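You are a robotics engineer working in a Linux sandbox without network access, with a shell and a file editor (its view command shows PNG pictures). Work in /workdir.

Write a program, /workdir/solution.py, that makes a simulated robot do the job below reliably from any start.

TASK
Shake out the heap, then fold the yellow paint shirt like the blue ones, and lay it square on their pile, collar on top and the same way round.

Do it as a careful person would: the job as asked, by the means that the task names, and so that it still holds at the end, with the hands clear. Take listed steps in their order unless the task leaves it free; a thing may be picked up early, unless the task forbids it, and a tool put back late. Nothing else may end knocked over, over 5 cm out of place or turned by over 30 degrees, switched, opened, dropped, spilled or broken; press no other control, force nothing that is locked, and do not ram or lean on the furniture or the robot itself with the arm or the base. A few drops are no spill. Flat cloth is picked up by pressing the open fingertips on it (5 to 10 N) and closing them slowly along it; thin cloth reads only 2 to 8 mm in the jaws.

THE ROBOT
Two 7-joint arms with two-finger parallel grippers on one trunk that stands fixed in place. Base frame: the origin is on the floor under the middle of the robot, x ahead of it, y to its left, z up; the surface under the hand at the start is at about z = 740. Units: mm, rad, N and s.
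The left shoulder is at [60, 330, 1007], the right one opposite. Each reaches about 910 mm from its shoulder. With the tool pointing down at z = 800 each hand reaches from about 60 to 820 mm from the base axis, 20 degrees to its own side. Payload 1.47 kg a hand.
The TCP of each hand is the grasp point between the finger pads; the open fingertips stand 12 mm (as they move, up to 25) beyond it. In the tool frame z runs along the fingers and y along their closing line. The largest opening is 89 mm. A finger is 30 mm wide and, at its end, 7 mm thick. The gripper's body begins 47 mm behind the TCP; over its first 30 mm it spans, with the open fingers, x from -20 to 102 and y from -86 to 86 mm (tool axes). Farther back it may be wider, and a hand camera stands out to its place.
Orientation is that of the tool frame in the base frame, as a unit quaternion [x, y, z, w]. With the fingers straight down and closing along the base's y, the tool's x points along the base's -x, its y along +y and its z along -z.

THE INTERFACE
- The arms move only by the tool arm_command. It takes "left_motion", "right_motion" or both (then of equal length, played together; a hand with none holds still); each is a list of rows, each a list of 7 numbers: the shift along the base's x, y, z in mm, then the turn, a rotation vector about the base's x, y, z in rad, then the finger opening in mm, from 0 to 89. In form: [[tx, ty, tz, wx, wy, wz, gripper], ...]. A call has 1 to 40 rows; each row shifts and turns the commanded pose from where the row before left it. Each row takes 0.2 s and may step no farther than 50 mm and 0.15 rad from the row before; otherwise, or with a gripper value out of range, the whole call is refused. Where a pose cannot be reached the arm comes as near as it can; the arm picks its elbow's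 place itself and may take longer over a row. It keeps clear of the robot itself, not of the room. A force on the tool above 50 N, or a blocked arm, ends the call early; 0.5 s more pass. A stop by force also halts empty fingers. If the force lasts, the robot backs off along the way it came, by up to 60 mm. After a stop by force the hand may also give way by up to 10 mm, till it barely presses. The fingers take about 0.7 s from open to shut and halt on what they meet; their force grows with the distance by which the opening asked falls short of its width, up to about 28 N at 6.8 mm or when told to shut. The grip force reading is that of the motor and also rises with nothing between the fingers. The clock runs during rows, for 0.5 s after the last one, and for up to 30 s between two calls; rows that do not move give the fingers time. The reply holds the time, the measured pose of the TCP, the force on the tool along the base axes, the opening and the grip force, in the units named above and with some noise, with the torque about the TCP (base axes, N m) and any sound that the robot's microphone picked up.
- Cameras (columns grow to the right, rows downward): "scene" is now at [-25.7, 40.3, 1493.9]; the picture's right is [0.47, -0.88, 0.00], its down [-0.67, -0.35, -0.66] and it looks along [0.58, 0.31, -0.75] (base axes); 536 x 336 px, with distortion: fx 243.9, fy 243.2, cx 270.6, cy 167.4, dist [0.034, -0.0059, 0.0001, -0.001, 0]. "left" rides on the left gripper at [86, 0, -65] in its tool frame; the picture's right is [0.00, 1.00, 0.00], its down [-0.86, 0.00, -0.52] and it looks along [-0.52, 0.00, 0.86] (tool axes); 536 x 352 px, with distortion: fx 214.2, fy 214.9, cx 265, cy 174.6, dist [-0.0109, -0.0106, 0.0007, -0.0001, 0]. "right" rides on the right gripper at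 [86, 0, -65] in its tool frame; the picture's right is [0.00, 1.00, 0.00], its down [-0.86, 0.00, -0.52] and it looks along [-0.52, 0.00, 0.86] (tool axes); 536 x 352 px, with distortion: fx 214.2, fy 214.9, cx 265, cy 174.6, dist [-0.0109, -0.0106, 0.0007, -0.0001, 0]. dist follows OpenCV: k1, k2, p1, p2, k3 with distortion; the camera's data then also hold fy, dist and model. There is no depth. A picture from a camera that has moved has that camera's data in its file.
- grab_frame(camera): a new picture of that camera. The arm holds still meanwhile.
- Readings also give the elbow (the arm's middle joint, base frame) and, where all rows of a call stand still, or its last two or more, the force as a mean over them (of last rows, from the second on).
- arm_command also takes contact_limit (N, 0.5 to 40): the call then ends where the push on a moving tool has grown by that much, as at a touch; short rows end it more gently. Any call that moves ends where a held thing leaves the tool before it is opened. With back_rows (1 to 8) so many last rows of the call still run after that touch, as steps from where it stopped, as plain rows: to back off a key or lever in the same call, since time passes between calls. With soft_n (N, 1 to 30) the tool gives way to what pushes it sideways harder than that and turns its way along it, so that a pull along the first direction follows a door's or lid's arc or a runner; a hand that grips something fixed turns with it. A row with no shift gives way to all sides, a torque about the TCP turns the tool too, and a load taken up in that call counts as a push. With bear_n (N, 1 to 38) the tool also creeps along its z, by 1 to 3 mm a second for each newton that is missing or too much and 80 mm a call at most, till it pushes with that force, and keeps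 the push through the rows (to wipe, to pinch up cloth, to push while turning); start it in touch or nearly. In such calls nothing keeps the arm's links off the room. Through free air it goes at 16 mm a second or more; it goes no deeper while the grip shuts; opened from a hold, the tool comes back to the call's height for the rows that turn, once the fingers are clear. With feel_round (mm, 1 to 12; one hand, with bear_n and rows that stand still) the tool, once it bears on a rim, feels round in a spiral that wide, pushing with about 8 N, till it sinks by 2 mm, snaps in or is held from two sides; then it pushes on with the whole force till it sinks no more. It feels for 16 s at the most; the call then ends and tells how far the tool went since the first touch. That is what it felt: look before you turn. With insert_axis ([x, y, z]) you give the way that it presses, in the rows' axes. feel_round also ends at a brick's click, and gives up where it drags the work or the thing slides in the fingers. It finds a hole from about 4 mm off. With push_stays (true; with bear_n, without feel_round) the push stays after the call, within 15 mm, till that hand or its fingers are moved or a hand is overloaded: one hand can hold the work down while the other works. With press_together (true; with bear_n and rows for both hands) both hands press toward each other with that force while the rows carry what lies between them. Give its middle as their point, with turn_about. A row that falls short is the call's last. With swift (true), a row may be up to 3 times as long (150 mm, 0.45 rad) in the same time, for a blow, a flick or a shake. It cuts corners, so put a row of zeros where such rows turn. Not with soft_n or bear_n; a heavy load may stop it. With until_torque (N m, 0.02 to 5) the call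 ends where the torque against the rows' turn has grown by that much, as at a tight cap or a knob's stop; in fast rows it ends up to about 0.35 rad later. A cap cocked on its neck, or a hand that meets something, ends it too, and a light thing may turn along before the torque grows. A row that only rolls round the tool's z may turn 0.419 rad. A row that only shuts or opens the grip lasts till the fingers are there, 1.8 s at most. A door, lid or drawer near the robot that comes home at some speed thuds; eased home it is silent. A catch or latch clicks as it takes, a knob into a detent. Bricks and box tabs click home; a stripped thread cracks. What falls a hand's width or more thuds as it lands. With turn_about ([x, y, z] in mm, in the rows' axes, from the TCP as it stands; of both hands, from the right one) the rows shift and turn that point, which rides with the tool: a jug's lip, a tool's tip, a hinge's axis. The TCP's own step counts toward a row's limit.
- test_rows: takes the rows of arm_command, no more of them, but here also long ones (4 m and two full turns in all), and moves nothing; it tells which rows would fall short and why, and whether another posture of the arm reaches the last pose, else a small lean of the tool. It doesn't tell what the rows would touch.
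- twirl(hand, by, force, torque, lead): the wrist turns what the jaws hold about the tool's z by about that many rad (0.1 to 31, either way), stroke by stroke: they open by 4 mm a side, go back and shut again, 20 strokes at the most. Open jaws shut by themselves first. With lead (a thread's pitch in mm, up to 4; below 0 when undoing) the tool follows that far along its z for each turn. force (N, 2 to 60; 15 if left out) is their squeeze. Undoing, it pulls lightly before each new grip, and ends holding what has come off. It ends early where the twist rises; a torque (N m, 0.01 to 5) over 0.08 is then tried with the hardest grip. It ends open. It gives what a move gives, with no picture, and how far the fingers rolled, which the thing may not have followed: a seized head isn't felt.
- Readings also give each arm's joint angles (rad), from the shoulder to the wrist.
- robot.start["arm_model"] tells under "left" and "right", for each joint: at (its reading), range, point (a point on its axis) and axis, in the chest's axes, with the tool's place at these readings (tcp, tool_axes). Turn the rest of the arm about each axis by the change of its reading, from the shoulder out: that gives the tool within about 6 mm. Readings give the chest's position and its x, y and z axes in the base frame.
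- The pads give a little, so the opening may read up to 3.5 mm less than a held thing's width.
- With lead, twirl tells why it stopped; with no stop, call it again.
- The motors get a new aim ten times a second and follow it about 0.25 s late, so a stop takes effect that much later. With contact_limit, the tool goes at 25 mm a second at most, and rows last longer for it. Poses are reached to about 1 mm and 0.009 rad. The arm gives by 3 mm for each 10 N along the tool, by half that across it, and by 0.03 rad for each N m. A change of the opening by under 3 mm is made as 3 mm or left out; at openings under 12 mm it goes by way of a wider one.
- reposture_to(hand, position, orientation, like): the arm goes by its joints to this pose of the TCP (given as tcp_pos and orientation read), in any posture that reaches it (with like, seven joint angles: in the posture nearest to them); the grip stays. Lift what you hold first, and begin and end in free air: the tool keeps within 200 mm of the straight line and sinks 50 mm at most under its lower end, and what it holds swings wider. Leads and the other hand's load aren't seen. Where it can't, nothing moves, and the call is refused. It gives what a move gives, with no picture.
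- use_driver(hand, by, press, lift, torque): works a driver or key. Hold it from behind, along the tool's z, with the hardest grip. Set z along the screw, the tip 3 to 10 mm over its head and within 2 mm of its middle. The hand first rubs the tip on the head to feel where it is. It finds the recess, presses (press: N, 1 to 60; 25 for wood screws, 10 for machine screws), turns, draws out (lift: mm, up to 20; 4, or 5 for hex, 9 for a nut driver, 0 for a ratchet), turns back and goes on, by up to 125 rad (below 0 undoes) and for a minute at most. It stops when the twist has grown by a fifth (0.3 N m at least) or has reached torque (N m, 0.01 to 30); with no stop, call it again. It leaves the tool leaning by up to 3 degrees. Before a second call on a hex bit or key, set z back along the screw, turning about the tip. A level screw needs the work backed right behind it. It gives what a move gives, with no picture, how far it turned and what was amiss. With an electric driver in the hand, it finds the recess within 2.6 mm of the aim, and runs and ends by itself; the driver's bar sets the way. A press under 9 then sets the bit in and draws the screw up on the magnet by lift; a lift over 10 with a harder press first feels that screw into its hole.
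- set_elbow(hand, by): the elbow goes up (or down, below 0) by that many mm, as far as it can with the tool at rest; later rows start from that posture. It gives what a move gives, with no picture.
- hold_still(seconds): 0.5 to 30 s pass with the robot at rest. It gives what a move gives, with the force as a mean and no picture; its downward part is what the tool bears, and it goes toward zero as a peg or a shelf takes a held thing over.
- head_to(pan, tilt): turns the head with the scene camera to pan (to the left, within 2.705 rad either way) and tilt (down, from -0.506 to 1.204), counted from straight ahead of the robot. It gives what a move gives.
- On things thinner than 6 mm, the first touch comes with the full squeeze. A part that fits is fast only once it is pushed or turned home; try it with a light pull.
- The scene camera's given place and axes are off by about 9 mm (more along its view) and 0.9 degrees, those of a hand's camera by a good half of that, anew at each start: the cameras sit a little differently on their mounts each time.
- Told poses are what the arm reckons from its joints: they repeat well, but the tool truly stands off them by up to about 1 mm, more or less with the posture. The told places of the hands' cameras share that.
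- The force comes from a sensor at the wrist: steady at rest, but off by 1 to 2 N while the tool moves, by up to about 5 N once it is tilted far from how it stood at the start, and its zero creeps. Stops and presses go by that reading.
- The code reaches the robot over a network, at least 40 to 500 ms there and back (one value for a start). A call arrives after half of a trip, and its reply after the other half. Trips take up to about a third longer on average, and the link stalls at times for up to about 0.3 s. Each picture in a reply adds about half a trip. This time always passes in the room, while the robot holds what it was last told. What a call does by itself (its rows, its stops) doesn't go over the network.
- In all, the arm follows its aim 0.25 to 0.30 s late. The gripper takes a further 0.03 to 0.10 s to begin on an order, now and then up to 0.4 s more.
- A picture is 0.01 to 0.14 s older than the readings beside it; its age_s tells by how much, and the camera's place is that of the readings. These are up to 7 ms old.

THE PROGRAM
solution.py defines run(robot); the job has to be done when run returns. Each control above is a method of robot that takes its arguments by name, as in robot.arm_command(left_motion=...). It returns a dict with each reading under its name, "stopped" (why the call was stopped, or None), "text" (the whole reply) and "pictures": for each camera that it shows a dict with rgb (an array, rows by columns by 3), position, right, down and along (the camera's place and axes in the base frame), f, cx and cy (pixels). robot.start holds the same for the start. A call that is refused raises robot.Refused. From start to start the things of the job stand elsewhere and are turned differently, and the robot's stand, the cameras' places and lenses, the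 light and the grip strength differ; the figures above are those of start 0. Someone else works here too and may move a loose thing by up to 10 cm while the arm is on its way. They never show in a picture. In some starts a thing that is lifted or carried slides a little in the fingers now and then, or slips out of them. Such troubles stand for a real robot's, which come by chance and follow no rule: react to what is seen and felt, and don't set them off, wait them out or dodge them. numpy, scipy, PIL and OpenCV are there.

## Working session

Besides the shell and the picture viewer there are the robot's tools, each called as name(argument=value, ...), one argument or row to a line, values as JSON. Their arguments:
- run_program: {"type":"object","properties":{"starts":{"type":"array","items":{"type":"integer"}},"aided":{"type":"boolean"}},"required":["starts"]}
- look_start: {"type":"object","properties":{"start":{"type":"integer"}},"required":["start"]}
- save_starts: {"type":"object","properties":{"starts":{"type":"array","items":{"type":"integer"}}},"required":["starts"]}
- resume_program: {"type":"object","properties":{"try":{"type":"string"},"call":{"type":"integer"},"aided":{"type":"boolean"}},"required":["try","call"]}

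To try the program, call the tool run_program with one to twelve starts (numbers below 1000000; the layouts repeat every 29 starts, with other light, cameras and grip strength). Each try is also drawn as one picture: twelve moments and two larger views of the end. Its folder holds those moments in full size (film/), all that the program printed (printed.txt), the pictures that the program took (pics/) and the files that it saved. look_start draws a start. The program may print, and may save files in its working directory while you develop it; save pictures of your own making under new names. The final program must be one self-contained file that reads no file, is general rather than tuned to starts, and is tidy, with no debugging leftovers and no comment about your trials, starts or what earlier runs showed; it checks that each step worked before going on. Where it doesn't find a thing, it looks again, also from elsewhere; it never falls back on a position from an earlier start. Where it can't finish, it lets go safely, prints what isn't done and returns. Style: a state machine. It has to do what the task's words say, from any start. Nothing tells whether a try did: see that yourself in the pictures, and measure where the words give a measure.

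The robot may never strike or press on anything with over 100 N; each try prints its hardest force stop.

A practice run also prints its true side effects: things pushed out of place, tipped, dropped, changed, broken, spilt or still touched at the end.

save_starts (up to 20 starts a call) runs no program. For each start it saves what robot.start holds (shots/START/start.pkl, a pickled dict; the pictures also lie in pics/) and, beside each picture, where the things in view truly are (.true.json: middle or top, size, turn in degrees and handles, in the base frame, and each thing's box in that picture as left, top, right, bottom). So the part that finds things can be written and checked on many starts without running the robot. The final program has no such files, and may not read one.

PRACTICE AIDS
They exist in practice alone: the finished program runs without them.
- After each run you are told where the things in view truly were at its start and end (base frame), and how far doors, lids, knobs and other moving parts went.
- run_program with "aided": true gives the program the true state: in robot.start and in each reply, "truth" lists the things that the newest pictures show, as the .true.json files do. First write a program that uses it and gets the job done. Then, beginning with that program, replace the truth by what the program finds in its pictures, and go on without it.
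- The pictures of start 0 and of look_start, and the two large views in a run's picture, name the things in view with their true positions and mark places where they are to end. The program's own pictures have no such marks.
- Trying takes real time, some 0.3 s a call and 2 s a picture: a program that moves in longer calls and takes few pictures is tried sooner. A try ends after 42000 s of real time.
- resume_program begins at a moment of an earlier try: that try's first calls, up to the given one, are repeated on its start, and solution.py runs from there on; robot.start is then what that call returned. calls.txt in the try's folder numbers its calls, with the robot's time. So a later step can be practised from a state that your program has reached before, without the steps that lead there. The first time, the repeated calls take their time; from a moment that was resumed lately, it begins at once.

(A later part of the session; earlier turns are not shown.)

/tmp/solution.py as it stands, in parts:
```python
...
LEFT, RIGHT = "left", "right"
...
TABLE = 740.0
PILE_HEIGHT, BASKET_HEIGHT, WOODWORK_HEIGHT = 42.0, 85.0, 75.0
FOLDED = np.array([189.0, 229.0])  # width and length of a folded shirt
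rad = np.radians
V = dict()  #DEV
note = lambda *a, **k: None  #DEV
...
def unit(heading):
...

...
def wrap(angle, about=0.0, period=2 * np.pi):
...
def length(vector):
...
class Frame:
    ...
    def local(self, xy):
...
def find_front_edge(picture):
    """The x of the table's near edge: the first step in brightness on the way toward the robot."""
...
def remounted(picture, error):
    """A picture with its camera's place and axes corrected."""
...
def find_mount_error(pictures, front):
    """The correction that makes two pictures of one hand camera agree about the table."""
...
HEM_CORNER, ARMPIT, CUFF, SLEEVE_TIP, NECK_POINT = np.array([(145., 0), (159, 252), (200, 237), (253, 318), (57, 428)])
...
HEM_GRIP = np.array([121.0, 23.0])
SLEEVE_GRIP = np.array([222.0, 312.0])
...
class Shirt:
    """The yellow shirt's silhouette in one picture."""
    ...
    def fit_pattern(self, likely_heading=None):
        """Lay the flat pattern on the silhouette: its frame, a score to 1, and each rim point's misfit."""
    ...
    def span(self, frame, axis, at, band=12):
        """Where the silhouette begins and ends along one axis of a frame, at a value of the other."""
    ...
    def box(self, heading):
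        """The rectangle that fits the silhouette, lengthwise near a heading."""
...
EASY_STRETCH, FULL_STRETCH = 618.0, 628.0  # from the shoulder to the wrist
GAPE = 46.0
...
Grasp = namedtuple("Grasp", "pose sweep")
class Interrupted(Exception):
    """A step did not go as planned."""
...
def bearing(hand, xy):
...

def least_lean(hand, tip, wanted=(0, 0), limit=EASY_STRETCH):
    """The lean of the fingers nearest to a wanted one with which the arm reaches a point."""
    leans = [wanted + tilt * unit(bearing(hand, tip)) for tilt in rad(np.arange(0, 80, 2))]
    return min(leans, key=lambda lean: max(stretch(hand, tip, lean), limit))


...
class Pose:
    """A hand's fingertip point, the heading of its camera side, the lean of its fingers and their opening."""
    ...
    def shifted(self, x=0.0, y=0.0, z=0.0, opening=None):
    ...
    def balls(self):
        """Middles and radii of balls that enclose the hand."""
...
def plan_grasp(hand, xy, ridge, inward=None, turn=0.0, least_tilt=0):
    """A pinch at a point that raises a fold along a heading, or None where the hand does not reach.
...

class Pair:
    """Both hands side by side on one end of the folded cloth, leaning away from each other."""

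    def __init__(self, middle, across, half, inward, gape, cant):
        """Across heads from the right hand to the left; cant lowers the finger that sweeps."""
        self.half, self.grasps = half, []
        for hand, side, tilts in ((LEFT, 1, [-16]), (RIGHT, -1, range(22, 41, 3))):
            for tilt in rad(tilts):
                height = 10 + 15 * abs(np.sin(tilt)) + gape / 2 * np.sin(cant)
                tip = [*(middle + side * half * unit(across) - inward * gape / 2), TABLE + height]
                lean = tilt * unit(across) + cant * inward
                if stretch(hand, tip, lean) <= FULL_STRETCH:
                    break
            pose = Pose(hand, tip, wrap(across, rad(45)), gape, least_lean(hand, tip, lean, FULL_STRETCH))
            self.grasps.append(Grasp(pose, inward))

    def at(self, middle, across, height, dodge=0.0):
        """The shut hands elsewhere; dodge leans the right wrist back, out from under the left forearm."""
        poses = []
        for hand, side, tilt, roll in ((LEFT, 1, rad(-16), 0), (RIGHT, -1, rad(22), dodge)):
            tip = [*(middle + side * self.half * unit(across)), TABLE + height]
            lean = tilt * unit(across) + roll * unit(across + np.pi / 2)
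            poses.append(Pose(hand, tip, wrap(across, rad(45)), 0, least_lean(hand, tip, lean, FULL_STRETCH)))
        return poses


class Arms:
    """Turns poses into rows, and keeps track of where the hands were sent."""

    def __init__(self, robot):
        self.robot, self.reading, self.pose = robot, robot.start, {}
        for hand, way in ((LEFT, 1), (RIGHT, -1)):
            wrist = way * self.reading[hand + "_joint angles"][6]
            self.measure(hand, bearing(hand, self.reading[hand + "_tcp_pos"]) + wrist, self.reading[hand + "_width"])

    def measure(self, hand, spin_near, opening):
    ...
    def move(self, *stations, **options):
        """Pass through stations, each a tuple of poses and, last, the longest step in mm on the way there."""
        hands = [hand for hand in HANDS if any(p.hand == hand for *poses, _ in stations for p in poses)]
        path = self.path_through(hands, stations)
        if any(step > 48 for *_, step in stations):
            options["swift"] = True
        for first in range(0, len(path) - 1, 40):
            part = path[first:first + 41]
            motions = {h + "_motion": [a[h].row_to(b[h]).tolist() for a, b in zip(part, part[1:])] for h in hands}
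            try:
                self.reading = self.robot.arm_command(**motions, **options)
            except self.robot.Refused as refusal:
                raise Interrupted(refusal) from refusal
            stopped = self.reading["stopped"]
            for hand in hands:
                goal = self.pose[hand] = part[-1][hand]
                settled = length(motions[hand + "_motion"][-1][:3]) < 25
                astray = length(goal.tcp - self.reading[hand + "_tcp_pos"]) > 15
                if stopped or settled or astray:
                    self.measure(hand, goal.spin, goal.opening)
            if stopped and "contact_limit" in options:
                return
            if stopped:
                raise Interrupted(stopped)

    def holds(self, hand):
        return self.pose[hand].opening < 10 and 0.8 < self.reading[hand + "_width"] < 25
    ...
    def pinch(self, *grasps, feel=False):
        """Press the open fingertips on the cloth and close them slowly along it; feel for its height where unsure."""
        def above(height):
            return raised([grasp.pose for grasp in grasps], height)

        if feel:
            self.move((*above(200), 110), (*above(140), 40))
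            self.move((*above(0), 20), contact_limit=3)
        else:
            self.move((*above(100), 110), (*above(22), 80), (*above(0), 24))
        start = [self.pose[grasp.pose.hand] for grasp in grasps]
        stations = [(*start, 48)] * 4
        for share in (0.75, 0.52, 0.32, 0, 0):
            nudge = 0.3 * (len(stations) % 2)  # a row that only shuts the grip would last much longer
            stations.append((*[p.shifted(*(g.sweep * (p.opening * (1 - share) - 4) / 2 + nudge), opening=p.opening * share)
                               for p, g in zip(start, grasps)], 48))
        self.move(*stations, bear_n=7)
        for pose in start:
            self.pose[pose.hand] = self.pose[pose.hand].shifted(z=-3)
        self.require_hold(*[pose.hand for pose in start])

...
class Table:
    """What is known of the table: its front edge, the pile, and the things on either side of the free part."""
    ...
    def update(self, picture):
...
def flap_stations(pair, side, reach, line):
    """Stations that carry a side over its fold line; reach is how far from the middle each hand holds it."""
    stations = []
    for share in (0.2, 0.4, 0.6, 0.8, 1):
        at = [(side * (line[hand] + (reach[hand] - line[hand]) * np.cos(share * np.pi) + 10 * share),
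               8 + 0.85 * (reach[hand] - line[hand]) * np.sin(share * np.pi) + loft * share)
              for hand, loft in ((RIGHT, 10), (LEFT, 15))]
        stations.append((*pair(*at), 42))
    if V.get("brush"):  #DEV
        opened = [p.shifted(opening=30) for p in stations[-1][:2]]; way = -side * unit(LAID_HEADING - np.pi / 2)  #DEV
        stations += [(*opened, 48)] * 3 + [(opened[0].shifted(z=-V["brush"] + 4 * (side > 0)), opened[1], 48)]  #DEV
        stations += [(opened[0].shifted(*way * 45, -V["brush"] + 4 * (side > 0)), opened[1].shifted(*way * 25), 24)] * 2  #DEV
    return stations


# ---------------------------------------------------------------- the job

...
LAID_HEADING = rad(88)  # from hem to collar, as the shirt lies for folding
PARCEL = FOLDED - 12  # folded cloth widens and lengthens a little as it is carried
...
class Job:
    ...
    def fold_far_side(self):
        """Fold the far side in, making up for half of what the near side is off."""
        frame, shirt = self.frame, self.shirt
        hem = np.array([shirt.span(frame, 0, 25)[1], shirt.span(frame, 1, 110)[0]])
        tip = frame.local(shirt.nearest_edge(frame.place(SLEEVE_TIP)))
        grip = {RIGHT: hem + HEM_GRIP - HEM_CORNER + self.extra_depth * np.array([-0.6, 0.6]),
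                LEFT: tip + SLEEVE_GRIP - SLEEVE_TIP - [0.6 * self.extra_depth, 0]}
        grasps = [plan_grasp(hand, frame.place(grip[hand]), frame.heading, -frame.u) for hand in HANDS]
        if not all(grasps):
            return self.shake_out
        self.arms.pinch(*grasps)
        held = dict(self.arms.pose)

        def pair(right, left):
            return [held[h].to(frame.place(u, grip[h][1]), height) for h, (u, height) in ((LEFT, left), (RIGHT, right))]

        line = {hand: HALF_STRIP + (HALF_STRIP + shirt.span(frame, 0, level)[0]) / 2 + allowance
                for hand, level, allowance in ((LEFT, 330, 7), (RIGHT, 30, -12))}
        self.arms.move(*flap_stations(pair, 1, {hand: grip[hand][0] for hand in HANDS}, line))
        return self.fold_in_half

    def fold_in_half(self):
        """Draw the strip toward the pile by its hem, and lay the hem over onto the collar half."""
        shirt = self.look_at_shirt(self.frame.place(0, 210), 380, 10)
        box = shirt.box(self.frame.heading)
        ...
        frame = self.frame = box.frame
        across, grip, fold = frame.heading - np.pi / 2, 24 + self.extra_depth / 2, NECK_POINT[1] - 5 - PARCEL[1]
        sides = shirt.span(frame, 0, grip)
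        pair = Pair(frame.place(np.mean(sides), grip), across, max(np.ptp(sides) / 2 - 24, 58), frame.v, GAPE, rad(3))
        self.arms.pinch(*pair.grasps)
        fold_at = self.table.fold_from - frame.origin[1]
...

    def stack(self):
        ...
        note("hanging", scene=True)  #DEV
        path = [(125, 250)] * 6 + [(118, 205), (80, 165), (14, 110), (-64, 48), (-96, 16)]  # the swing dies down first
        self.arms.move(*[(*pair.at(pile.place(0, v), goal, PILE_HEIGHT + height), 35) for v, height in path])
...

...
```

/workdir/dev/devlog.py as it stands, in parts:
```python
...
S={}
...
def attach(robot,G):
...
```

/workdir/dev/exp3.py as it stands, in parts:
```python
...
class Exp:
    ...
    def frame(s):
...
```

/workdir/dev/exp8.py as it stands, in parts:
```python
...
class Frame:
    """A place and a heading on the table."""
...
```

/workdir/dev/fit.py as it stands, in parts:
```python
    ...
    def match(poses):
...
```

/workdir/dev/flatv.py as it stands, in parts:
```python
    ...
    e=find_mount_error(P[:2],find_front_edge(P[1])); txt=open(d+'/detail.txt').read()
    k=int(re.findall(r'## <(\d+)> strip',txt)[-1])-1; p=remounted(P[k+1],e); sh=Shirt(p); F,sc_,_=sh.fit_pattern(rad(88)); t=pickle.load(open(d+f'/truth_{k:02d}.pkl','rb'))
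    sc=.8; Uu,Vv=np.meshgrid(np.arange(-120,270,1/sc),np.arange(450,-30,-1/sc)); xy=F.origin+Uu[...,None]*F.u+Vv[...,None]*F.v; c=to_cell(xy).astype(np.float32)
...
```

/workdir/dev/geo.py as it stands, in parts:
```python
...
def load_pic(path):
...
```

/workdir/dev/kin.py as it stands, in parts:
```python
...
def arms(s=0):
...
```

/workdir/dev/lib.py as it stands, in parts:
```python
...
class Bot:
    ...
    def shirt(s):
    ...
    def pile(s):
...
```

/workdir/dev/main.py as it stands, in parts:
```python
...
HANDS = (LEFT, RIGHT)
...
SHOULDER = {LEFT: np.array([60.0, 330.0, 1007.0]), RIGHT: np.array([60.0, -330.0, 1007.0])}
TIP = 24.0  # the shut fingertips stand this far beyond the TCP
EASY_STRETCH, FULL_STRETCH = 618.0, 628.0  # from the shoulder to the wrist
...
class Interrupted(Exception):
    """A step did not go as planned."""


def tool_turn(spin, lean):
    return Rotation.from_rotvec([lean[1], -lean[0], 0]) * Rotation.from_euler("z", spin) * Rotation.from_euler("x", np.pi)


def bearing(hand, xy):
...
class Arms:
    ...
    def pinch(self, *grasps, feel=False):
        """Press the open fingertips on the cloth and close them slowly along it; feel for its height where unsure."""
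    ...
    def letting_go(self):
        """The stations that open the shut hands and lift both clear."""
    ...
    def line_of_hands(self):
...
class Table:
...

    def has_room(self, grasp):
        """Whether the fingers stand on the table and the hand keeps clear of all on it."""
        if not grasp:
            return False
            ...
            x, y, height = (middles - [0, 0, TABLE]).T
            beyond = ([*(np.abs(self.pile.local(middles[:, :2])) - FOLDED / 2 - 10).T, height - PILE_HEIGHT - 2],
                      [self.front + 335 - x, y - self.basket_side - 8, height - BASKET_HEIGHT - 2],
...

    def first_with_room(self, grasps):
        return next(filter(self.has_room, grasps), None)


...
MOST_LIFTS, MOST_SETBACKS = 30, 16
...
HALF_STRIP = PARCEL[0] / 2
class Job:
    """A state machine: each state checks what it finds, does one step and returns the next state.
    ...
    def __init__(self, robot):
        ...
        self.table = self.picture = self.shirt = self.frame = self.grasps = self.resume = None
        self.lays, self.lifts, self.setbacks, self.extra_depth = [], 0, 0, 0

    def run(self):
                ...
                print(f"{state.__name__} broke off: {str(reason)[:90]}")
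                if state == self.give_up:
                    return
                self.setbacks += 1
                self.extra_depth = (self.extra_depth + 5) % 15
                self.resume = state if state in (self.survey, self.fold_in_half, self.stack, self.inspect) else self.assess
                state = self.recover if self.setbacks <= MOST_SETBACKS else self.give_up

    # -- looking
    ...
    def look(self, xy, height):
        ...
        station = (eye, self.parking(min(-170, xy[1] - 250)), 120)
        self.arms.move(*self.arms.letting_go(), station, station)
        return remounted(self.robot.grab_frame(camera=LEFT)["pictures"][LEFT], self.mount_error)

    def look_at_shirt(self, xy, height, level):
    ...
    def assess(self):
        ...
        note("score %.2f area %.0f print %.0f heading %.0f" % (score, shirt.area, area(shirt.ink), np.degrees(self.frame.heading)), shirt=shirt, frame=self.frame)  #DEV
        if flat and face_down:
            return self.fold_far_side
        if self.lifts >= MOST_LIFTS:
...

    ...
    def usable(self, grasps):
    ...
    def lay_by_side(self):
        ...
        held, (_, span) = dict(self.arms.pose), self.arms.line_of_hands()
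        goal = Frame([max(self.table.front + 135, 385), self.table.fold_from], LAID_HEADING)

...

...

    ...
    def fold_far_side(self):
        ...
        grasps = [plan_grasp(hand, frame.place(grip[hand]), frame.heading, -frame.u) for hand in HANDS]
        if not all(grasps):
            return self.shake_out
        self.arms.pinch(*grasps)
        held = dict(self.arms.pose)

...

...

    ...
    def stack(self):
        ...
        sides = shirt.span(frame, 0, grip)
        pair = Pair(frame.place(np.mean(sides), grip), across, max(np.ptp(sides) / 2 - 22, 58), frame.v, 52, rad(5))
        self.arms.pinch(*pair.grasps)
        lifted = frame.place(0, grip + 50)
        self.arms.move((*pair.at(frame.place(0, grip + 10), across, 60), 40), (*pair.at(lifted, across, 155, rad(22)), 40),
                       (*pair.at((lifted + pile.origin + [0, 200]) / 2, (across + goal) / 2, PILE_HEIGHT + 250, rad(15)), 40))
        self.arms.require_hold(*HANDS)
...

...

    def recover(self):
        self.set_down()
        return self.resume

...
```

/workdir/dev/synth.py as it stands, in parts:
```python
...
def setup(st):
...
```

resume_program(
  try="011_start113",
  call=42,
  aided=true,
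)

```text
start 113: the program ran to its end; ended at 128 s after 10 calls; force stops 0; side effects: paint shirt is still touched; picture: runs/013_start113/film.png
truly, at the start (base frame, mm): yellow paint shirt middle [472.0, 411.0, 772.0], its own corners (two of the hem, then the upper outer ends) [[551.0, 415.0, 741.0], [479.0, 407.0, 741.0], [423.0, 509.0, 741.0], [527.0, 334.0, 741.0]], the middle of its top edge [388.0, 433.0, 745.0], 20% lying open; folded paint shirt middle [369.0, 85.0, 771.0], turned -72.0 degrees; folded paint shirt middle [378.0, 95.0, 750.0], turned -74.0 degrees; shirt basket middle [697.0, 10.0, 782.0], turned 179.0 degrees
truly, at the end (base frame, mm): yellow paint shirt middle [370.0, 379.0, 754.0], its own corners (two of the hem, then the upper outer ends) [[407.0, 438.0, 783.0], [360.0, 457.0, 778.0], [420.0, 426.0, 743.0], [326.0, 377.0, 758.0]], the middle of its top edge [369.0, 490.0, 742.0], 26% lying open; folded paint shirt middle [378.0, 95.0, 750.0], turned -74.0 degrees; folded paint shirt middle [369.0, 85.0, 771.0], turned -72.0 degrees; thin pin middle [286.0, 835.0, 774.0], turned 90.0 degrees; thick pin middle [325.0, 836.0, 774.0], turned 90.0 degrees; thick pin middle [364.0, 835.0, 774.0], turned 90.0 degrees; clamp knob middle [485.0, 855.0, 749.0], turned 90.0 degrees; pin block middle [345.0, 855.0, 753.0], turned -90.0 degrees; thin pin middle [405.0, 876.0, 774.0], turned 90.0 degrees; guide peg middle [324.0, 875.0, 765.0], turned 90.0 degrees; thick pin middle [285.0, 876.0, 774.0], turned 90.0 degrees
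Ronly up20 1 | right hand fall short: row 1 (row 1: meet the other arm; short by 15.0 mm; no clear posture reaches the last p
Ronly up40 2 | right hand fall short: row 1, 2 (row 1: meet the other arm; short by 15.0 mm; 
both up 1 | right hand fall short: row 1 (row 1: meet the other arm; short by 35.0 mm; 
both y-17 3 | right hand fall short: row 1, 2, 3 (row 1: meet the other arm; short by 37.0 mm; 
both y-30 3 | right hand fall short: row 1, 2, 3 (row 1: meet the other arm; short by 36.0 mm; 
axis 3 | right hand fall short: row 1, 2, 3 (row 1: meet the other arm; short by 45.0 mm; 
lean25 3 | every row is in reach
lean18 4 | every row is in reach
Lfirst 6 | left hand fall short: row 3, 4, 5 (row 3: meet the other arm; short by 17.0 mm;  right hand fall short: row 4 
Lfirst2 7 | left hand fall short: row 3 (row 3: meet the other arm; short by 17.0 mm;
```

```bash
cd /workdir && cat > dev/short.py <<'EOF'
import sys,re,glob,numpy as np
for d in sorted(sum([glob.glob(f'/workdir/runs/{r}_start*') for r in sys.argv[1:]],[])):
    prev=0; L=open(d+'/detail.txt').read().split('\n'); out=[]
    for i,l in enumerate(L):
        m=re.match(r'\[(\d+)\] (\S+) real \d+ clock ([\d.]+) rows (\d+) ?(.*)',l)
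        if not m: continue
        n,who,c,rows,st=m.groups(); c=float(c); rows=int(rows)
        if rows and not st and c-prev<rows*.2+.45: out.append(f'{n}:{who}:{rows}r:{c-prev:.1f}s')
        if st and 'changed' not in st: out.append(f'{n}:{who}:STOP {st[15:60]}')
        prev=c
    xs=[]
    for i,l in enumerate(L):
        if re.match(r'\[\d+\] fold_in_half',l):
            m=re.match(r' +r (\[.*?\])',L[i+2]); 
            if m: xs.append(np.round(eval(m.group(1))).astype(int).tolist())
    print(d.split('/')[-1],out[:5],xs)
EOF
python dev/short.py 009 010 011 | cut -c1-260
```

```text
009_start34 [] []
009_start38 [] []
009_start39 [] [[310, 367, 795]]
009_start41 [] [[306, 379, 792]]
009_start43 [] []
009_start45 ['78:hold_up:STOP 10 (right hand): the force on the tool change'] []
009_start48 [] [[354, 358, 795]]
009_start51 ['18:pinch:STOP 5 (right hand): the held thing left the tool;'] []
009_start52 [] []
009_start53 [] []
009_start55 [] []
009_start57 ['20:hold_up:STOP 12 (right hand): the force on the tool change'] [[314, 364, 793]]
010_start30 [] []
010_start50 [] [[349, 366, 794]]
010_start54 [] [[313, 355, 794]]
010_start56 ['38:hold_up:STOP 12 (right hand): the force on the tool change'] [[303, 378, 795]]
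010_start63 [] [[317, 357, 794]]
010_start67 ['20:hold_up:STOP 12 (right hand): the force on the tool change', '59:hold_up:STOP 12 (right hand): the force on the tool change'] []
010_start72 [] []
010_start74 [] [[359, 350, 795]]
010_start80 [] [[311, 355, 797]]
010_start81 ['50:hold_up:STOP 11 (right hand): the force on the tool change'] [[310, 419, 794]]
010_start82 ['35:hold_up:STOP 12 (right hand): the force on the tool change', '44:hold_up:STOP 12 (right hand): the force on the tool change'] [[313, 359, 795]]
010_start84 [] []
011_start101 ['20:hold_up:STOP 12 (right hand): the force on the tool change'] []
011_start102 [] []
011_start104 [] [[309, 430, 791]]
011_start105 [] [[311, 396, 793]]
011_start107 [] [[304, 365, 794]]
011_start110 ['65:hold_up:STOP 12 (right hand): the force on the tool change'] [[310, 431, 790]]
011_start111 ['20:hold_up:STOP 10 (right hand): the force on the tool change', '38:hold_up:STOP 11 (right hand): the force on the tool change'] [[310, 368, 794]]
011_start113 ['43:look:11r:2.2s', '45:pinch:STOP 3 (left hand): the force on the tool passed i', '48:pinch:STOP 2 (right hand): the arm was blocked (hand on '] [[304, 439, 789]]
011_start88 ['20:hold_up:STOP 12 (right hand): the force on the tool change'] [[304, 410, 793]]
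011_start94 ['40:pinch:STOP 6 (right hand): the force on the tool passed ', '43:pinch:STOP 6 (right hand): the force on the tool passed ', '46:pinch:STOP 6 (right hand): the force on the tool passed ', '49:pinch:STOP 6 (right hand): the force on the tool passe
011_start95 ['38:hold_up:STOP 11 (right hand): the force on the tool change'] [[302, 392, 792]]
011_start96 ['20:hold_up:STOP 11 (right hand): the force on the tool change'] [[402, 367, 792]]
```

```bash
cd /workdir && cp dev/main.py solution.py && cat dev/stagev.py && cat dev/synth.py && grep -n "##" runs/011_start94/detail.txt | cut -c1-170 | head -40
```

```text
import sys,glob,re,pickle; sys.path[:0]=['/workdir/dev','/workdir']
import numpy as np,cv2
from geo import load_pic
from solution import *
def rect(p,F,h,t,U=150,V0=-30,V1=450,sc=.8):
    v=TopView(p,TABLE+h); Uu,Vv=np.meshgrid(np.arange(-U,U,1/sc),np.arange(V1,V0,-1/sc)); xy=F.origin+Uu[...,None]*F.u+Vv[...,None]*F.v; c=to_cell(xy).astype(np.float32)
    im=cv2.remap(v.rgb[:,:,::-1].copy(),c[...,0],c[...,1],cv2.INTER_CUBIC)
    for q in t['own_corners']:
        a,b=F.local(q[:2]); cv2.circle(im,(int((a+U)*sc),int((V1-b)*sc)),2,(255,0,255),-1)
    return im
R=[[],[]]
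for d in sys.argv[1:]:
    st=int(d.split('start')[-1]); P=[load_pic(f) for f in sorted(glob.glob(d+'/pics/*left.png'))]
    e=find_mount_error(P[:2],find_front_edge(P[1])); txt=open(d+'/detail.txt').read(); s=''
    for i,(kind,h,V1) in enumerate((('strip',10,450),('parcel',14,260))):
        k=int(re.findall(r'## <(\d+)> '+kind,txt)[-1]); p=remounted(P[k+1],e); sh=Shirt(p,TABLE+h); b=sh.box(rad(88)); t=pickle.load(open(d+f'/truth_{k:02d}.pkl','rb'))
        im=rect(p,b.frame,h,t,V1=V1); cv2.putText(im,f'{st}',(3,15),0,.5,(0,0,0)); R[i].append(im)
        s+=' %s W%s H%s'%(kind[0],[int(np.ptp(sh.span(b.frame,0,v,5))) for v in ((15,60,120,210,300,370) if i==0 else (25,110,180))],[b.frame.local(q[:2]).round().astype(int).tolist() for q in sorted(t['own_corners'][:2],key=lambda q:q[0])])
    print(st,s)
cv2.imwrite('/workdir/dev/v.png',np.vstack([np.hstack(r) for r in R]))
"""End-game dry run on drawn silhouettes, over all layouts."""
from dry import *
import cv2
class View: pass
def shirt_from(poly):
    sh=S.Shirt.__new__(S.Shirt); sh.found=True
    sh.mask=S.filled(np.round(S.to_cell(poly)).astype(np.int32)); sh.area=S.area(sh.mask); sh.ink=sh.mask&False
    sh.view=View(); sh.view.blue=sh.ink
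    sh.edge=S.resample(S.from_cell(S.contour(sh.mask)[:,0]),4); sh.corners=sh.find_corners(); return sh
FLAP=np.array([(-86,0),(145,0),(159,252),(200,237),(253,318),(135,383),(57,428),(30,419),(0,416),(-30,419),(-57,428),(-89,405)])
STRIP=np.array([(-84,0),(84,0),(89,405),(57,422),(0,412),(-57,422),(-89,405)])
PARCEL=np.array([(-86,0),(86,0),(89,200),(57,215),(0,205),(-57,215),(-89,200)])
def setup(st):
    F=Fake(st,[None]); J=S.Job(F); J.table=S.Table(F.front); J.table.pile=F.pile
    S.find_pile=lambda p: None; S.remounted=lambda p,e: p; S.find_basket_side=lambda p,f: F.basket[1]+115; S.find_woodwork_side=lambda p,f: 820+F.dy
    J.table.update(None)
    def look(xy,height,level=0):
        J.picture=J.look(xy,height); J.shirt=shirt_from(J.poly()); return J.shirt
    J.look_at_shirt=look
    return F,J
if __name__=='__main__':
    for st in map(int,sys.argv[1:]):
        F,J=setup(st); g=S.Frame([max(J.table.front+135,385),J.table.fold_from-10],np.radians(89))
        J.poly=lambda: g.place(FLAP); J.look([400,400],400); F.bad=[]; F.gap=1e9; J.shirt=shirt_from(J.poly()); J.lifts=1
        nxt=J.assess(); nxt=nxt()
        J.poly=lambda: J.frame.place(STRIP); nxt=nxt()
        J.poly=lambda: J.frame.place(PARCEL); nxt=nxt()
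        J.look(J.table.pile.origin,380); F.report(f'{st} {nxt.__name__}')
2:##  survey
7:##  table {'front': 204.0, 'pile': [364.0, 89.0], 'basket_side': 144.0, 'woodwork_side': 828.0, 'spread_from': 259.0, 'fold_from': 247.0}
8:##  shake_out
15:##  shake
22:##  assess
27:##  shares [0.   0.   0.75 1.  ] near [ -0.  -0.  -0. 184. 237.]
28:## <1> score 0.31 area 55352 print 0 heading -18
29:##  lay_by_ends
46:##  span 479.6146291728171
51:##  assess
56:##  shares [0.   0.52 1.   0.11] near [ -0. -63.  10.  81. 136.]
57:## <2> score 0.28 area 60008 print 0 heading 29
58:##  lay_by_side
75:##  span 326.1314817502393
84:##  assess
89:##  shares [0.   0.43 1.   1.  ] near [ 30.  72.  83.  90. 103.]
90:## <3> score 0.39 area 90844 print 2128 heading 83
91:##  lay_by_side
108:##  span 284.46341321651914
117:##  assess
122:##  shares [0.95 0.91 1.   1.  ] near [95. 94. 90. 91. 88.]
123:## <4> score 0.45 area 106900 print 0 heading 93
124:##  fold_far_side
137:##  fold_in_half
142:## <5> strip 180 x 422 bulge 6 fill 0.97 [[-94.0, 90.0], [-92.0, 92.0], [-91.0, 91.0], [-91.0, 91.0], [-87.0, 85.0]]
147:##  interrupted stopped in row 6 (right hand): the force on the tool passed its limit at 74 N (the readings are from after the stop); the commanded pose is now the me
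148:##  recover
149:##  fold_in_half
154:## <6> strip 180 x 421 bulge 5 fill 0.97 [[-95.0, 90.0], [-93.0, 92.0], [-91.0, 93.0], [-91.0, 91.0], [-86.0, 86.0]]
159:##  interrupted stopped in row 6 (right hand): the force on the tool passed its limit at 88 N (the readings are from after the stop); the commanded pose is now the me
160:##  recover
161:##  fold_in_half
166:## <7> strip 180 x 422 bulge 5 fill 0.97 [[-95.0, 89.0], [-93.0, 92.0], [-90.0, 93.0], [-92.0, 90.0], [-85.0, 85.0]]
171:##  interrupted stopped in row 6 (right hand): the force on the tool passed its limit at 92 N (the readings are from after the stop); the commanded pose is now the me
172:##  recover
173:##  fold_in_half
178:## <8> strip 179 x 419 bulge 7 fill 0.98 [[-95.0, 89.0], [-93.0, 92.0], [-90.0, 92.0], [-91.0, 90.0], [-85.0, 85.0]]
183:##  interrupted stopped in row 6 (right hand): the force on the tool passed its limit at 115 N (the readings are from after the stop); the commanded pose is now the m
184:##  recover
185:##  fold_in_half
```

```bash
cd /workdir && python - <<'EOF'
s=open('solution.py').read()
def rep(a,b,n=1):
    global s
    assert s.count(a)==n,(s.count(a),a)
    s=s.replace(a,b)
rep('''def least_lean(hand, tip, wanted=(0, 0), limit=EASY_STRETCH):
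    """The lean of the fingers nearest to a wanted one with which the arm reaches a point."""
    leans = [wanted + tilt * unit(bearing(hand, tip)) for tilt in rad(np.arange(0, 80, 2))]
''','''def least_lean(hand, tip, wanted=(0, 0), limit=EASY_STRETCH, toward=None):
    """The lean of the fingers nearest to a wanted one with which the arm reaches a point."""
    leans = [wanted + tilt * unit(toward or bearing(hand, tip)) for tilt in rad(np.arange(0, 80, 2))]
''')
a=s.index('class Pair:'); b=s.index('class Arms:')
s=s[:a]+'''class Pair:
    """Both hands side by side on one end of the folded cloth, leaning away from each other."""

    def __init__(self, middle, across, half, inward, gape, cant):
        """Across heads from the right hand to the left; cant lowers the finger that sweeps."""
        self.half, self.grasps = half, []
        for hand, side, tilt in ((LEFT, 1, rad(-16)), (RIGHT, -1, rad(22))):
            height = 10 + 15 * abs(np.sin(tilt)) + gape / 2 * np.sin(cant)
            place = middle + side * half * unit(across) - inward * gape / 2
            self.grasps.append(Grasp(self.pose(hand, place, height, across, gape, tilt * unit(across) + cant * inward), inward))

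    @staticmethod
    def pose(hand, xy, height, across, opening, lean):
        """Any lean that the reach calls for is along y, which keeps the right wrist off the left shoulder."""
        tip = [*xy, TABLE + height]
        return Pose(hand, tip, wrap(across, rad(45)), opening, least_lean(hand, tip, lean, FULL_STRETCH, rad(90)))

    def at(self, middle, across, height, dodge=0.0):
        """The shut hands elsewhere; dodge leans the right wrist back, out from under the left forearm."""
        return [self.pose(hand, middle + side * self.half * unit(across), height, across, 0,
                          tilt * unit(across) + roll * unit(across + np.pi / 2))
                for hand, side, tilt, roll in ((LEFT, 1, rad(-16), 0), (RIGHT, -1, rad(25), dodge))]


def hem_pair(frame, sides, grip):
    """Both hands on the hem of the strip, which lies between two values of u."""
    middle = frame.place(np.mean(sides), grip)
    return Pair(middle, frame.heading - np.pi / 2, max(np.ptp(sides) / 2 - 24, 58), frame.v, GAPE, rad(3))


'''+s[b:]
rep('''            stopped = self.reading["stopped"]
            for hand in hands:
                goal = self.pose[hand] = part[-1][hand]
                settled = length(motions[hand + "_motion"][-1][:3]) < 25
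                astray = length(goal.tcp - self.reading[hand + "_tcp_pos"]) > 15
                if stopped or settled or astray:
                    self.measure(hand, goal.spin, goal.opening)
            if stopped and "contact_limit" in options:
                return
            if stopped:
                raise Interrupted(stopped)
''','''            stopped = self.reading["stopped"]
            astray = max(length(part[-1][hand].tcp - self.reading[hand + "_tcp_pos"]) for hand in hands)
            if astray > 8 and not stopped or "out of reach" in self.reading["text"]: note("astray %.0f" % astray, [l[:150] for l in self.reading["text"].split("\\n") if "out of reach" in l])  #DEV
            for hand in hands:
                goal = self.pose[hand] = part[-1][hand]
                if stopped or astray > 15 or length(motions[hand + "_motion"][-1][:3]) < 25:
                    self.measure(hand, goal.spin, goal.opening)
            if stopped and "contact_limit" in options:
                return
            if stopped or astray > 40:
                raise Interrupted(stopped or "a hand fell short of its way")
''')
rep('''            self.move((*above(100), 110), (*above(22), 80), (*above(0), 24))
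        start = [self.pose[grasp.pose.hand] for grasp in grasps]
''','''            self.move((*above(100), 110), (*above(32), 70))
            self.move((*above(0), 17), contact_limit=12)
            if any(self.pose[grasp.pose.hand].height > grasp.pose.height + 20 for grasp in grasps):
                raise Interrupted("the fingers met something above the table")
        start = [self.pose[grasp.pose.hand] for grasp in grasps]
''')
rep('''        across, grip, fold = frame.heading - np.pi / 2, 24 + self.extra_depth / 2, NECK_POINT[1] - 5 - PARCEL[1]
        sides = shirt.span(frame, 0, grip)
        pair = Pair(frame.place(np.mean(sides), grip), across, max(np.ptp(sides) / 2 - 24, 58), frame.v, GAPE, rad(3))
''','''        across, grip, fold = frame.heading - np.pi / 2, 24 + self.extra_depth / 2, NECK_POINT[1] - 5 - PARCEL[1]
        pair = hem_pair(frame, shirt.span(frame, 0, grip), grip)
''')
i=s.index('    if V.get("brush")'); j=s.index('    return stations\n\n\n# ----')
s=s[:i]+s[j:]
rep('(RIGHT, 30, -12))}','(RIGHT, 30, -15))}')
rep('(-96, 16)]','(-96, 19)]')
open('solution.py','w').write(s)
EOF
cat > dev/room.py <<'EOF'
"""Clearance of the end-game grasps from pile and basket, on recorded pictures."""
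import sys,glob,re,pickle; sys.path[:0]=['/workdir/dev','/workdir']
import numpy as np,cv2
from geo import load_pic
from solution import *
def gap(T,g):
    out=[1e9,1e9]
    for pose in g.pose.shifted(z=-9), g.pose.shifted(*g.sweep*GAPE/2,-9,opening=0):
        m,r=pose.balls(); x,y,h=(m-[0,0,TABLE]).T
        B=([*(np.abs(T.pile.local(m[:,:2]))-FOLDED/2-10).T,h-PILE_HEIGHT-2],[T.front+335-x,y-T.basket_side-8,h-BASKET_HEIGHT-2])
        out=[min(o,(np.linalg.norm(np.maximum(b,0),axis=0)-r).min()) for o,b in zip(out,B)]
    return np.array(out)
def gaps(T,G): return np.min([gap(T,g) for g in G],0).round().astype(int).tolist()
for d in sorted(sum([glob.glob(f'/workdir/runs/{r}_start*') for r in sys.argv[1:]],[])):
    txt=open(d+'/detail.txt').read(); ks=re.findall(r'## <(\d+)> strip',txt)
    if not ks: continue
    P=[load_pic(f) for f in sorted(glob.glob(d+'/pics/*left.png'))]
    fr=find_front_edge(P[1]); e=find_mount_error(P[:2],fr); P=[remounted(p,e) for p in P]; T=Table(fr); k=int(ks[0])
    for p in P[1:k+1]: T.update(p)
    sh=Shirt(P[k]); f,_,_=sh.fit_pattern(LAID_HEADING)
    far=[plan_grasp(h,f.place(g),f.heading,-f.u) for h,g in ((LEFT,SLEEVE_GRIP),(RIGHT,HEM_GRIP))]
    pre=hem_pair(f,(-84,84),24)
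    sh=Shirt(P[k+1],TABLE+10); b=sh.box(f.heading); pr=hem_pair(b.frame,sh.span(b.frame,0,24),24)
    s=f"{d.split('/')[-1]} from {T.fold_from:.0f} flat {f.origin[0]:.0f},{f.origin[1]-T.fold_from:+.0f} far {gaps(T,far)} pre {gaps(T,pre.grasps)} strip {b.frame.origin[1]-T.fold_from:+.0f} {gaps(T,pr.grasps)}"
    kp=re.findall(r'## <(\d+)> parcel',txt)
    if kp:
        sh=Shirt(P[int(kp[0])+1],TABLE+14); b=sh.box(f.heading); F=b.frame
        grip=np.mean([sh.span(F,1,u)[0] for u in (-70,70)])+26; sides=sh.span(F,0,grip)
        pr=Pair(F.place(np.mean(sides),grip),F.heading-np.pi/2,max(np.ptp(sides)/2-22,58),F.v,52,rad(5))
        s+=f" parcel {F.origin[1]-T.fold_from:+.0f} {gaps(T,pr.grasps)}"
    print(s)
EOF
python dev/room.py 010 011
```

```text
010_start50 from 198 flat 416,-19 far [47, 58] pre [36, 67] strip -18 [36, 64] parcel +10 [61, 97]
010_start54 from 198 flat 371,-18 far [71, 63] pre [45, 82] strip -10 [52, 78] parcel +4 [56, 88]
010_start56 from 238 flat 378,-24 far [23, 40] pre [-13, 54] strip -12 [-2, 54] parcel +5 [1, 79]
010_start63 from 200 flat 387,-14 far [33, 49] pre [3, 52] strip -6 [9, 58] parcel +7 [18, 74]
010_start74 from 198 flat 443,-16 far [74, 108] pre [84, 142] strip -3 [92, 147] parcel -1 [92, 149]
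010_start80 from 198 flat 377,-7 far [81, 65] pre [47, 86] strip +3 [57, 88] parcel +8 [54, 90]
010_start81 from 270 flat 356,-21 far [23, 105] pre [-2, 119] strip -12 [0, 124] parcel +10 [14, 140]
010_start82 from 198 flat 357,-18 far [137, 77] pre [121, 93] strip -13 [129, 99] parcel +4 [135, 103]
011_start104 from 267 flat 374,-26 far [23, 51] pre [-13, 83] strip -15 [-8, 85] parcel +9 [6, 102]
011_start105 from 230 flat 373,-28 far [29, 56] pre [-9, 59] strip -22 [-13, 61] parcel +10 [8, 89]
011_start107 from 198 flat 375,-23 far [43, 77] pre [15, 88] strip -14 [27, 105] parcel +9 [45, 121]
011_start110 from 265 flat 382,-3 far [9, 87] pre [5, 128] strip -2 [5, 124] parcel +12 [13, 139]
011_start111 from 198 flat 364,-11 far [147, 83] pre [129, 100] strip -12 [129, 96] parcel +4 [137, 98]
011_start113 from 274 flat 358,-23 far [21, 58] pre [-13, 91] strip -21 [-13, 90] parcel -7 [-13, 65]
011_start88 from 245 flat 374,-23 far [29, 83] pre [-13, 103] strip -17 [-7, 109] parcel +13 [7, 122]
011_start94 from 247 flat 393,-69 far [5, -13] pre [-13, 16] strip -61 [-13, 22]
011_start95 from 224 flat 372,-16 far [29, 65] pre [-5, 76] strip -12 [-2, 81] parcel +12 [9, 101]
011_start96 from 198 flat 462,-20 far [51, 49] pre [34, 60] strip -10 [40, 63] parcel +11 [61, 83]
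```

```bash
cd /workdir && python - <<'EOF'
s=open('dev/room.py').read()
s=s.replace("def gap(T,g):","def gap(T,g,mg=10):").replace("FOLDED/2-10)","FOLDED/2-mg)")
s=s.replace("def gaps(T,G): return np.min([gap(T,g) for g in G],0).round().astype(int).tolist()",
"def gaps(T,G): return next((m for m in range(30,-80,-2) if min(gap(T,g,m)[0] for g in G)>=0),-99)")
open('dev/room.py','w').write(s)
EOF
python dev/room.py 009 010 011 | grep -v "pre 30"; grep -h "pile top\|folded" runs/011_start113/printed.txt | head -2
```

```text
009_start39 from 202 flat 385,-22 far 30 pre 16 strip -20 18 parcel +6 30
009_start41 from 250 flat 387,-31 far 30 pre 4 strip -20 8 parcel -12 12
010_start56 from 238 flat 378,-24 far 30 pre -12 strip -12 4 parcel +5 10
010_start63 from 200 flat 387,-14 far 30 pre 14 strip -6 22 parcel +7 30
010_start81 from 270 flat 356,-21 far 30 pre 4 strip -12 10 parcel +10 28
011_start104 from 267 flat 374,-26 far 30 pre -14 strip -15 -4 parcel +9 18
011_start105 from 230 flat 373,-28 far 30 pre -4 strip -22 -4 parcel +10 18
011_start110 from 265 flat 382,-3 far 30 pre 18 strip -2 18 parcel +12 28
011_start113 from 274 flat 358,-23 far 30 pre -10 strip -21 -10 parcel -7 -12
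011_start88 from 245 flat 374,-23 far 30 pre -10 strip -17 -4 parcel +13 20
011_start94 from 247 flat 393,-69 far 16 pre -60 strip -61 -52
011_start95 from 224 flat 372,-16 far 30 pre -2 strip -12 2 parcel +12 22
The folded shirt is untidy: 194 x 246 mm, 29 mm sticking out.
Not done: the yellow shirt does not lie neatly folded and square on the pile.
```

```bash
cd /workdir/dev && python - <<'EOF'
from synth import *
o=[]
for st in range(29):
    F,J=setup(st); T=J.table
    def room(dy):
        f=S.Frame([max(T.front+125,375),T.fold_from+dy],np.radians(88)); pr=S.hem_pair(f,(-84,84),24)
        def gap(g,mg):
            out=1e9
            for pose in g.pose.shifted(z=-9), g.pose.shifted(*g.sweep*23,-9,opening=0):
                m,r=pose.balls(); h=m[:,2]-740
                out=min(out,(np.linalg.norm(np.maximum([*(np.abs(T.pile.local(m[:,:2]))-S.FOLDED/2-mg).T,h-44],0),axis=0)-r).min())
            return out
        return next((m for m in range(30,-80,-2) if min(gap(g,m) for g in pr.grasps)>=0),-99)
    o.append((round(T.fold_from),st,T.front,room(-20),round(np.degrees(T.pile.heading))))
for a in sorted(o)[::-1][:16]: print(a,end=' ')
EOF
grep -h "## *table\|shares" ../runs/011_start101/detail.txt ../runs/011_start102/detail.txt | cut -c1-150
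```

```text
(278, 14, 250, -8, -2) (270, 26, 200, -8, 18) (268, 23, 250, 2, 14) (263, 17, 200, -10, 9) (247, 12, 200, 16, 16) (246, 7, 200, -6, -2) (242, 1, 200, -10, 12) (239, 27, 250, 0, 0) (229, 18, 250, 0, -7) (225, 8, 250, -8, 5) (222, 15, 250, 12, 3) (222, 10, 200, 30, 3) (222, 5, 250, 30, 6) (213, 3, 300, -10, -1) (210, 0, 250, 4, -7) (202, 13, 250, 2, -9) ##  table {'front': 248.0, 'pile': [431.0, 121.0], 'basket_side': 128.0, 'woodwork_side': 820.0, 'spread_from': 291.0, 'fold_from': 279.0}
##  shares [0.42 0.   0.   0.  ] near [146. 158. 159. 171. 165.]
##  shares [1.   1.   0.12 0.  ] near [166. 162. 175.  -0.  -0.]
##  shares [0.   0.7  0.79 1.  ] near [55. 69. 77. 86. 92.]
##  shares [1.   1.   0.71 0.79] near [89. 89. 81. 75. 81.]
##  shares [1.   1.   0.83 0.84] near [102.  87.  72.  41.  44.]
##  shares [0.   0.7  0.83 0.79] near [90. 89. 80. 68. 59.]
##  shares [1.   1.   0.92 0.95] near [71. 68. 60. 48. 49.]
##  shares [0.   0.39 0.67 1.  ] near [46. 70. 73. 78. 90.]
##  shares [0.   0.   0.38 0.95] near [ -0.  -0. -36. 228. 175.]
##  table {'front': 248.0, 'pile': [422.0, 43.0], 'basket_side': 110.0, 'woodwork_side': 828.0, 'spread_from': 215.0, 'fold_from': 203.0}
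##  shares [0.   0.35 0.92 1.  ] near [  -0. -136.  -32.   43.   98.]
##  shares [0.37 0.91 0.5  0.  ] near [ 144.   50.  -78. -156.   -0.]
##  shares [0.   0.22 0.17 1.  ] near [ -0.  -0.  66. 289. 198.]
##  shares [0.   0.17 0.25 0.89] near [ -0.  -0.  -6. 279. 209.]
##  shares [0.   0.   0.79 0.84] near [  -0.   -0. -144.   57.   85.]
##  shares [0.26 1.   0.04 0.63] near [-67. -36. -33. -58. -45.]
##  shares [0.16 0.91 0.75 1.  ] near [-99. -30.  38. 142. 173.]
##  shares [0.16 0.3  1.   1.  ] near [ 53.  65.  78.  92. 106.]
##  shares [0.   0.7  0.83 1.  ] near [88. 91. 90. 89. 92.]
##  shares [0.16 0.65 0.83 1.  ] near [88. 92. 91. 94. 97.]
```

```bash
cd /workdir && python - <<'EOF'
s=open('solution.py').read()
def rep(a,b,n=1):
    global s
    assert s.count(a)==n,(s.count(a),a)
    s=s.replace(a,b)
rep('''    """A step did not go as planned."""

''','''    """A step did not go as planned."""


class FellShort(Interrupted):
    """An arm could not follow its rows."""

''')
rep('''            if stopped or astray > 40:
                raise Interrupted(stopped or "a hand fell short of its way")
''','''            if stopped:
                raise Interrupted(stopped)
            if astray > 40:
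                raise FellShort(f"a hand stayed {astray:.0f} mm short of its place")

    def raise_elbows(self):
        """Bring back up any elbow that has swung out to the side."""
        for hand in HANDS:
            sunk = ELBOW_HEIGHT - self.reading[hand + "_elbow"][2]
            if sunk > 50:
                try:
                    self.reading = self.robot.set_elbow(hand=hand, by=sunk)
                except self.robot.Refused:
                    continue
                self.measure(hand, self.pose[hand].spin, self.pose[hand].opening)
                note("elbow", hand, round(sunk), self.reading[hand + "_elbow"], self.reading[hand + "_joint angles"], self.reading["text"][:150].replace("\\n", " "))  #DEV
''')
rep('''TIP = 24.0 ''','''ELBOW_HEIGHT = 1290.0  # with the upper arm upright
TIP = 24.0 ''')
rep('''    def has_room(self, grasp):
        """Whether the fingers stand on the table and the hand keeps clear of all on it."""
''','''    def has_room(self, grasp, pile_margin=10):
        """Whether the fingers stand on the table and the hand keeps clear of all on it."""
''')
rep('FOLDED / 2 - 10).T','FOLDED / 2 - pile_margin).T')
rep('''    def first_with_room(self, grasps):
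''','''    def has_room_for(self, pair):
        """The balls round the fingers are generous, so beside the pile they may overlap it a little."""
        return all(self.has_room(grasp, -12) for grasp in pair.grasps)

    def first_with_room(self, grasps):
''')
rep('''        self.lays, self.lifts, self.setbacks, self.extra_depth = [], 0, 0, 0
''','''        self.lays, self.setbacks, self.lifts, self.extra_depth = [], [], 0, 0
''')
rep('''                if state == self.give_up:
                    return
                self.setbacks += 1
                self.extra_depth = (self.extra_depth + 5) % 15
                self.resume = state if state in (self.survey, self.fold_in_half, self.stack, self.inspect) else self.assess
                state = self.recover if self.setbacks <= MOST_SETBACKS else self.give_up
''','''                state = self.after_setback(state, reason)

    def after_setback(self, state, reason):
        """Choose the way out of a state that broke off, and where to take the job up again."""
        if state == self.give_up:
            return None
        self.setbacks.append(state)
        self.extra_depth = (self.extra_depth + 5) % 15
        if len(self.setbacks) > MOST_SETBACKS:
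            return self.give_up
        if state not in (self.back_off, self.recover):
            repeatable = state in (self.fold_in_half, self.stack, self.inspect) and self.setbacks[-3:] != [state] * 3
            self.resume = state if repeatable or state == self.survey else self.assess
        return self.back_off if isinstance(reason, FellShort) and state != self.back_off else self.recover
''')
rep('''        self.arms.move(*self.arms.letting_go(), station, station)
''','''        self.arms.move(*self.arms.letting_go(), station, station)
        self.arms.raise_elbows()
''')
rep('''        if flat and face_down:
''','''        if flat and face_down and self.table.has_room_for(hem_pair(self.frame, (-HALF_STRIP, HALF_STRIP), HEM_GRIP[1])):
''')
rep('''self.table.fold_from], LAID_HEADING)''','''self.table.fold_from + 12], LAID_HEADING)''')
rep('''        if not all(grasps):
            return self.shake_out
''','''        if not self.usable(grasps):
            return self.start_over
''')
rep('''grip), grip)
        self.arms.pinch(*pair.grasps)
''','''grip), grip)
        if not self.table.has_room_for(pair):
            return self.start_over
        self.arms.pinch(*pair.grasps)
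''')
rep('''52, rad(5))
        self.arms.pinch(*pair.grasps)
''','''52, rad(5))
        if not self.table.has_room_for(pair):
            return self.start_over
        self.arms.pinch(*pair.grasps)
''')
rep('''    def recover(self):
''','''    def back_off(self):
        """Ease the hands up and apart, with the right wrist away from the left shoulder."""
        left, right = self.arms.pose[LEFT], self.arms.pose[RIGHT]
        tip = right.tip + [0, -12, 30]
        lean = least_lean(RIGHT, tip, right.lean * [0.7, 1], FULL_STRETCH, rad(90))
        self.arms.move((left.shifted(*20 * unit(self.arms.line_of_hands()[0]), 30),
                        Pose(RIGHT, tip, right.spin, right.opening, lean), 12), contact_limit=15)
        return self.recover

    def recover(self):
''')
open('solution.py','w').write(s)
EOF
cp solution.py dev/main.py; cat > solution.py <<'EOF'
import sys,glob; sys.path.insert(0,'/workdir/dev')
import numpy as np, importlib
import main as S; importlib.reload(S)
from geo import load_pic
import devlog
def run(robot):
    P=[load_pic(f) for f in sorted(glob.glob('/workdir/runs/011_start113/pics/*left.png'))[:6]]
    fr=S.find_front_edge(P[1]); e=S.find_mount_error(P[:2],fr); T=S.Table(fr)
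    for p in P[1:]: T.update(S.remounted(p,e))
    robot=devlog.attach(robot,vars(S)); S.V.clear(); S.V.update(limit=0,scene=0)
    J=S.Job(robot); J.table=T; J.mount_error=e; J.lifts=4
    for p in J.arms.pose.values(): p.opening=0
    J.frame=S.Frame([372,T.fold_from],np.radians(88))
    J.survey=J.stack
    J.run()
EOF
```

```text
(no output)
```

resume_program(
  try="011_start113",
  call=42,
  aided=true,
)

```text
start 113: the program ran to its end; ended at 159 s after 12 calls; force stops 0; side effects: none; picture: runs/014_start113/film.png
truly, at the start (base frame, mm): yellow paint shirt middle [472.0, 411.0, 772.0], its own corners (two of the hem, then the upper outer ends) [[551.0, 415.0, 741.0], [479.0, 407.0, 741.0], [423.0, 509.0, 741.0], [527.0, 334.0, 741.0]], the middle of its top edge [388.0, 433.0, 745.0], 20% lying open; folded paint shirt middle [369.0, 85.0, 771.0], turned -72.0 degrees; folded paint shirt middle [378.0, 95.0, 750.0], turned -74.0 degrees; shirt basket middle [697.0, 10.0, 782.0], turned 179.0 degrees
truly, at the end (base frame, mm): yellow paint shirt middle [350.0, 85.0, 796.0], its own corners (two of the hem, then the upper outer ends) [[410.0, 182.0, 787.0], [426.0, 79.0, 783.0], [406.0, 147.0, 800.0], [387.0, 60.0, 798.0]], the middle of its top edge [464.0, 120.0, 783.0], 28% lying open; folded paint shirt middle [366.0, 85.0, 771.0], turned -71.0 degrees; folded paint shirt middle [375.0, 95.0, 750.0], turned -74.0 degrees
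stack broke off: a hand stayed 658 mm short of its place
On the pile: 183 x 227 mm, edges within 10 mm, 8 mm sticking out.
Done.
```

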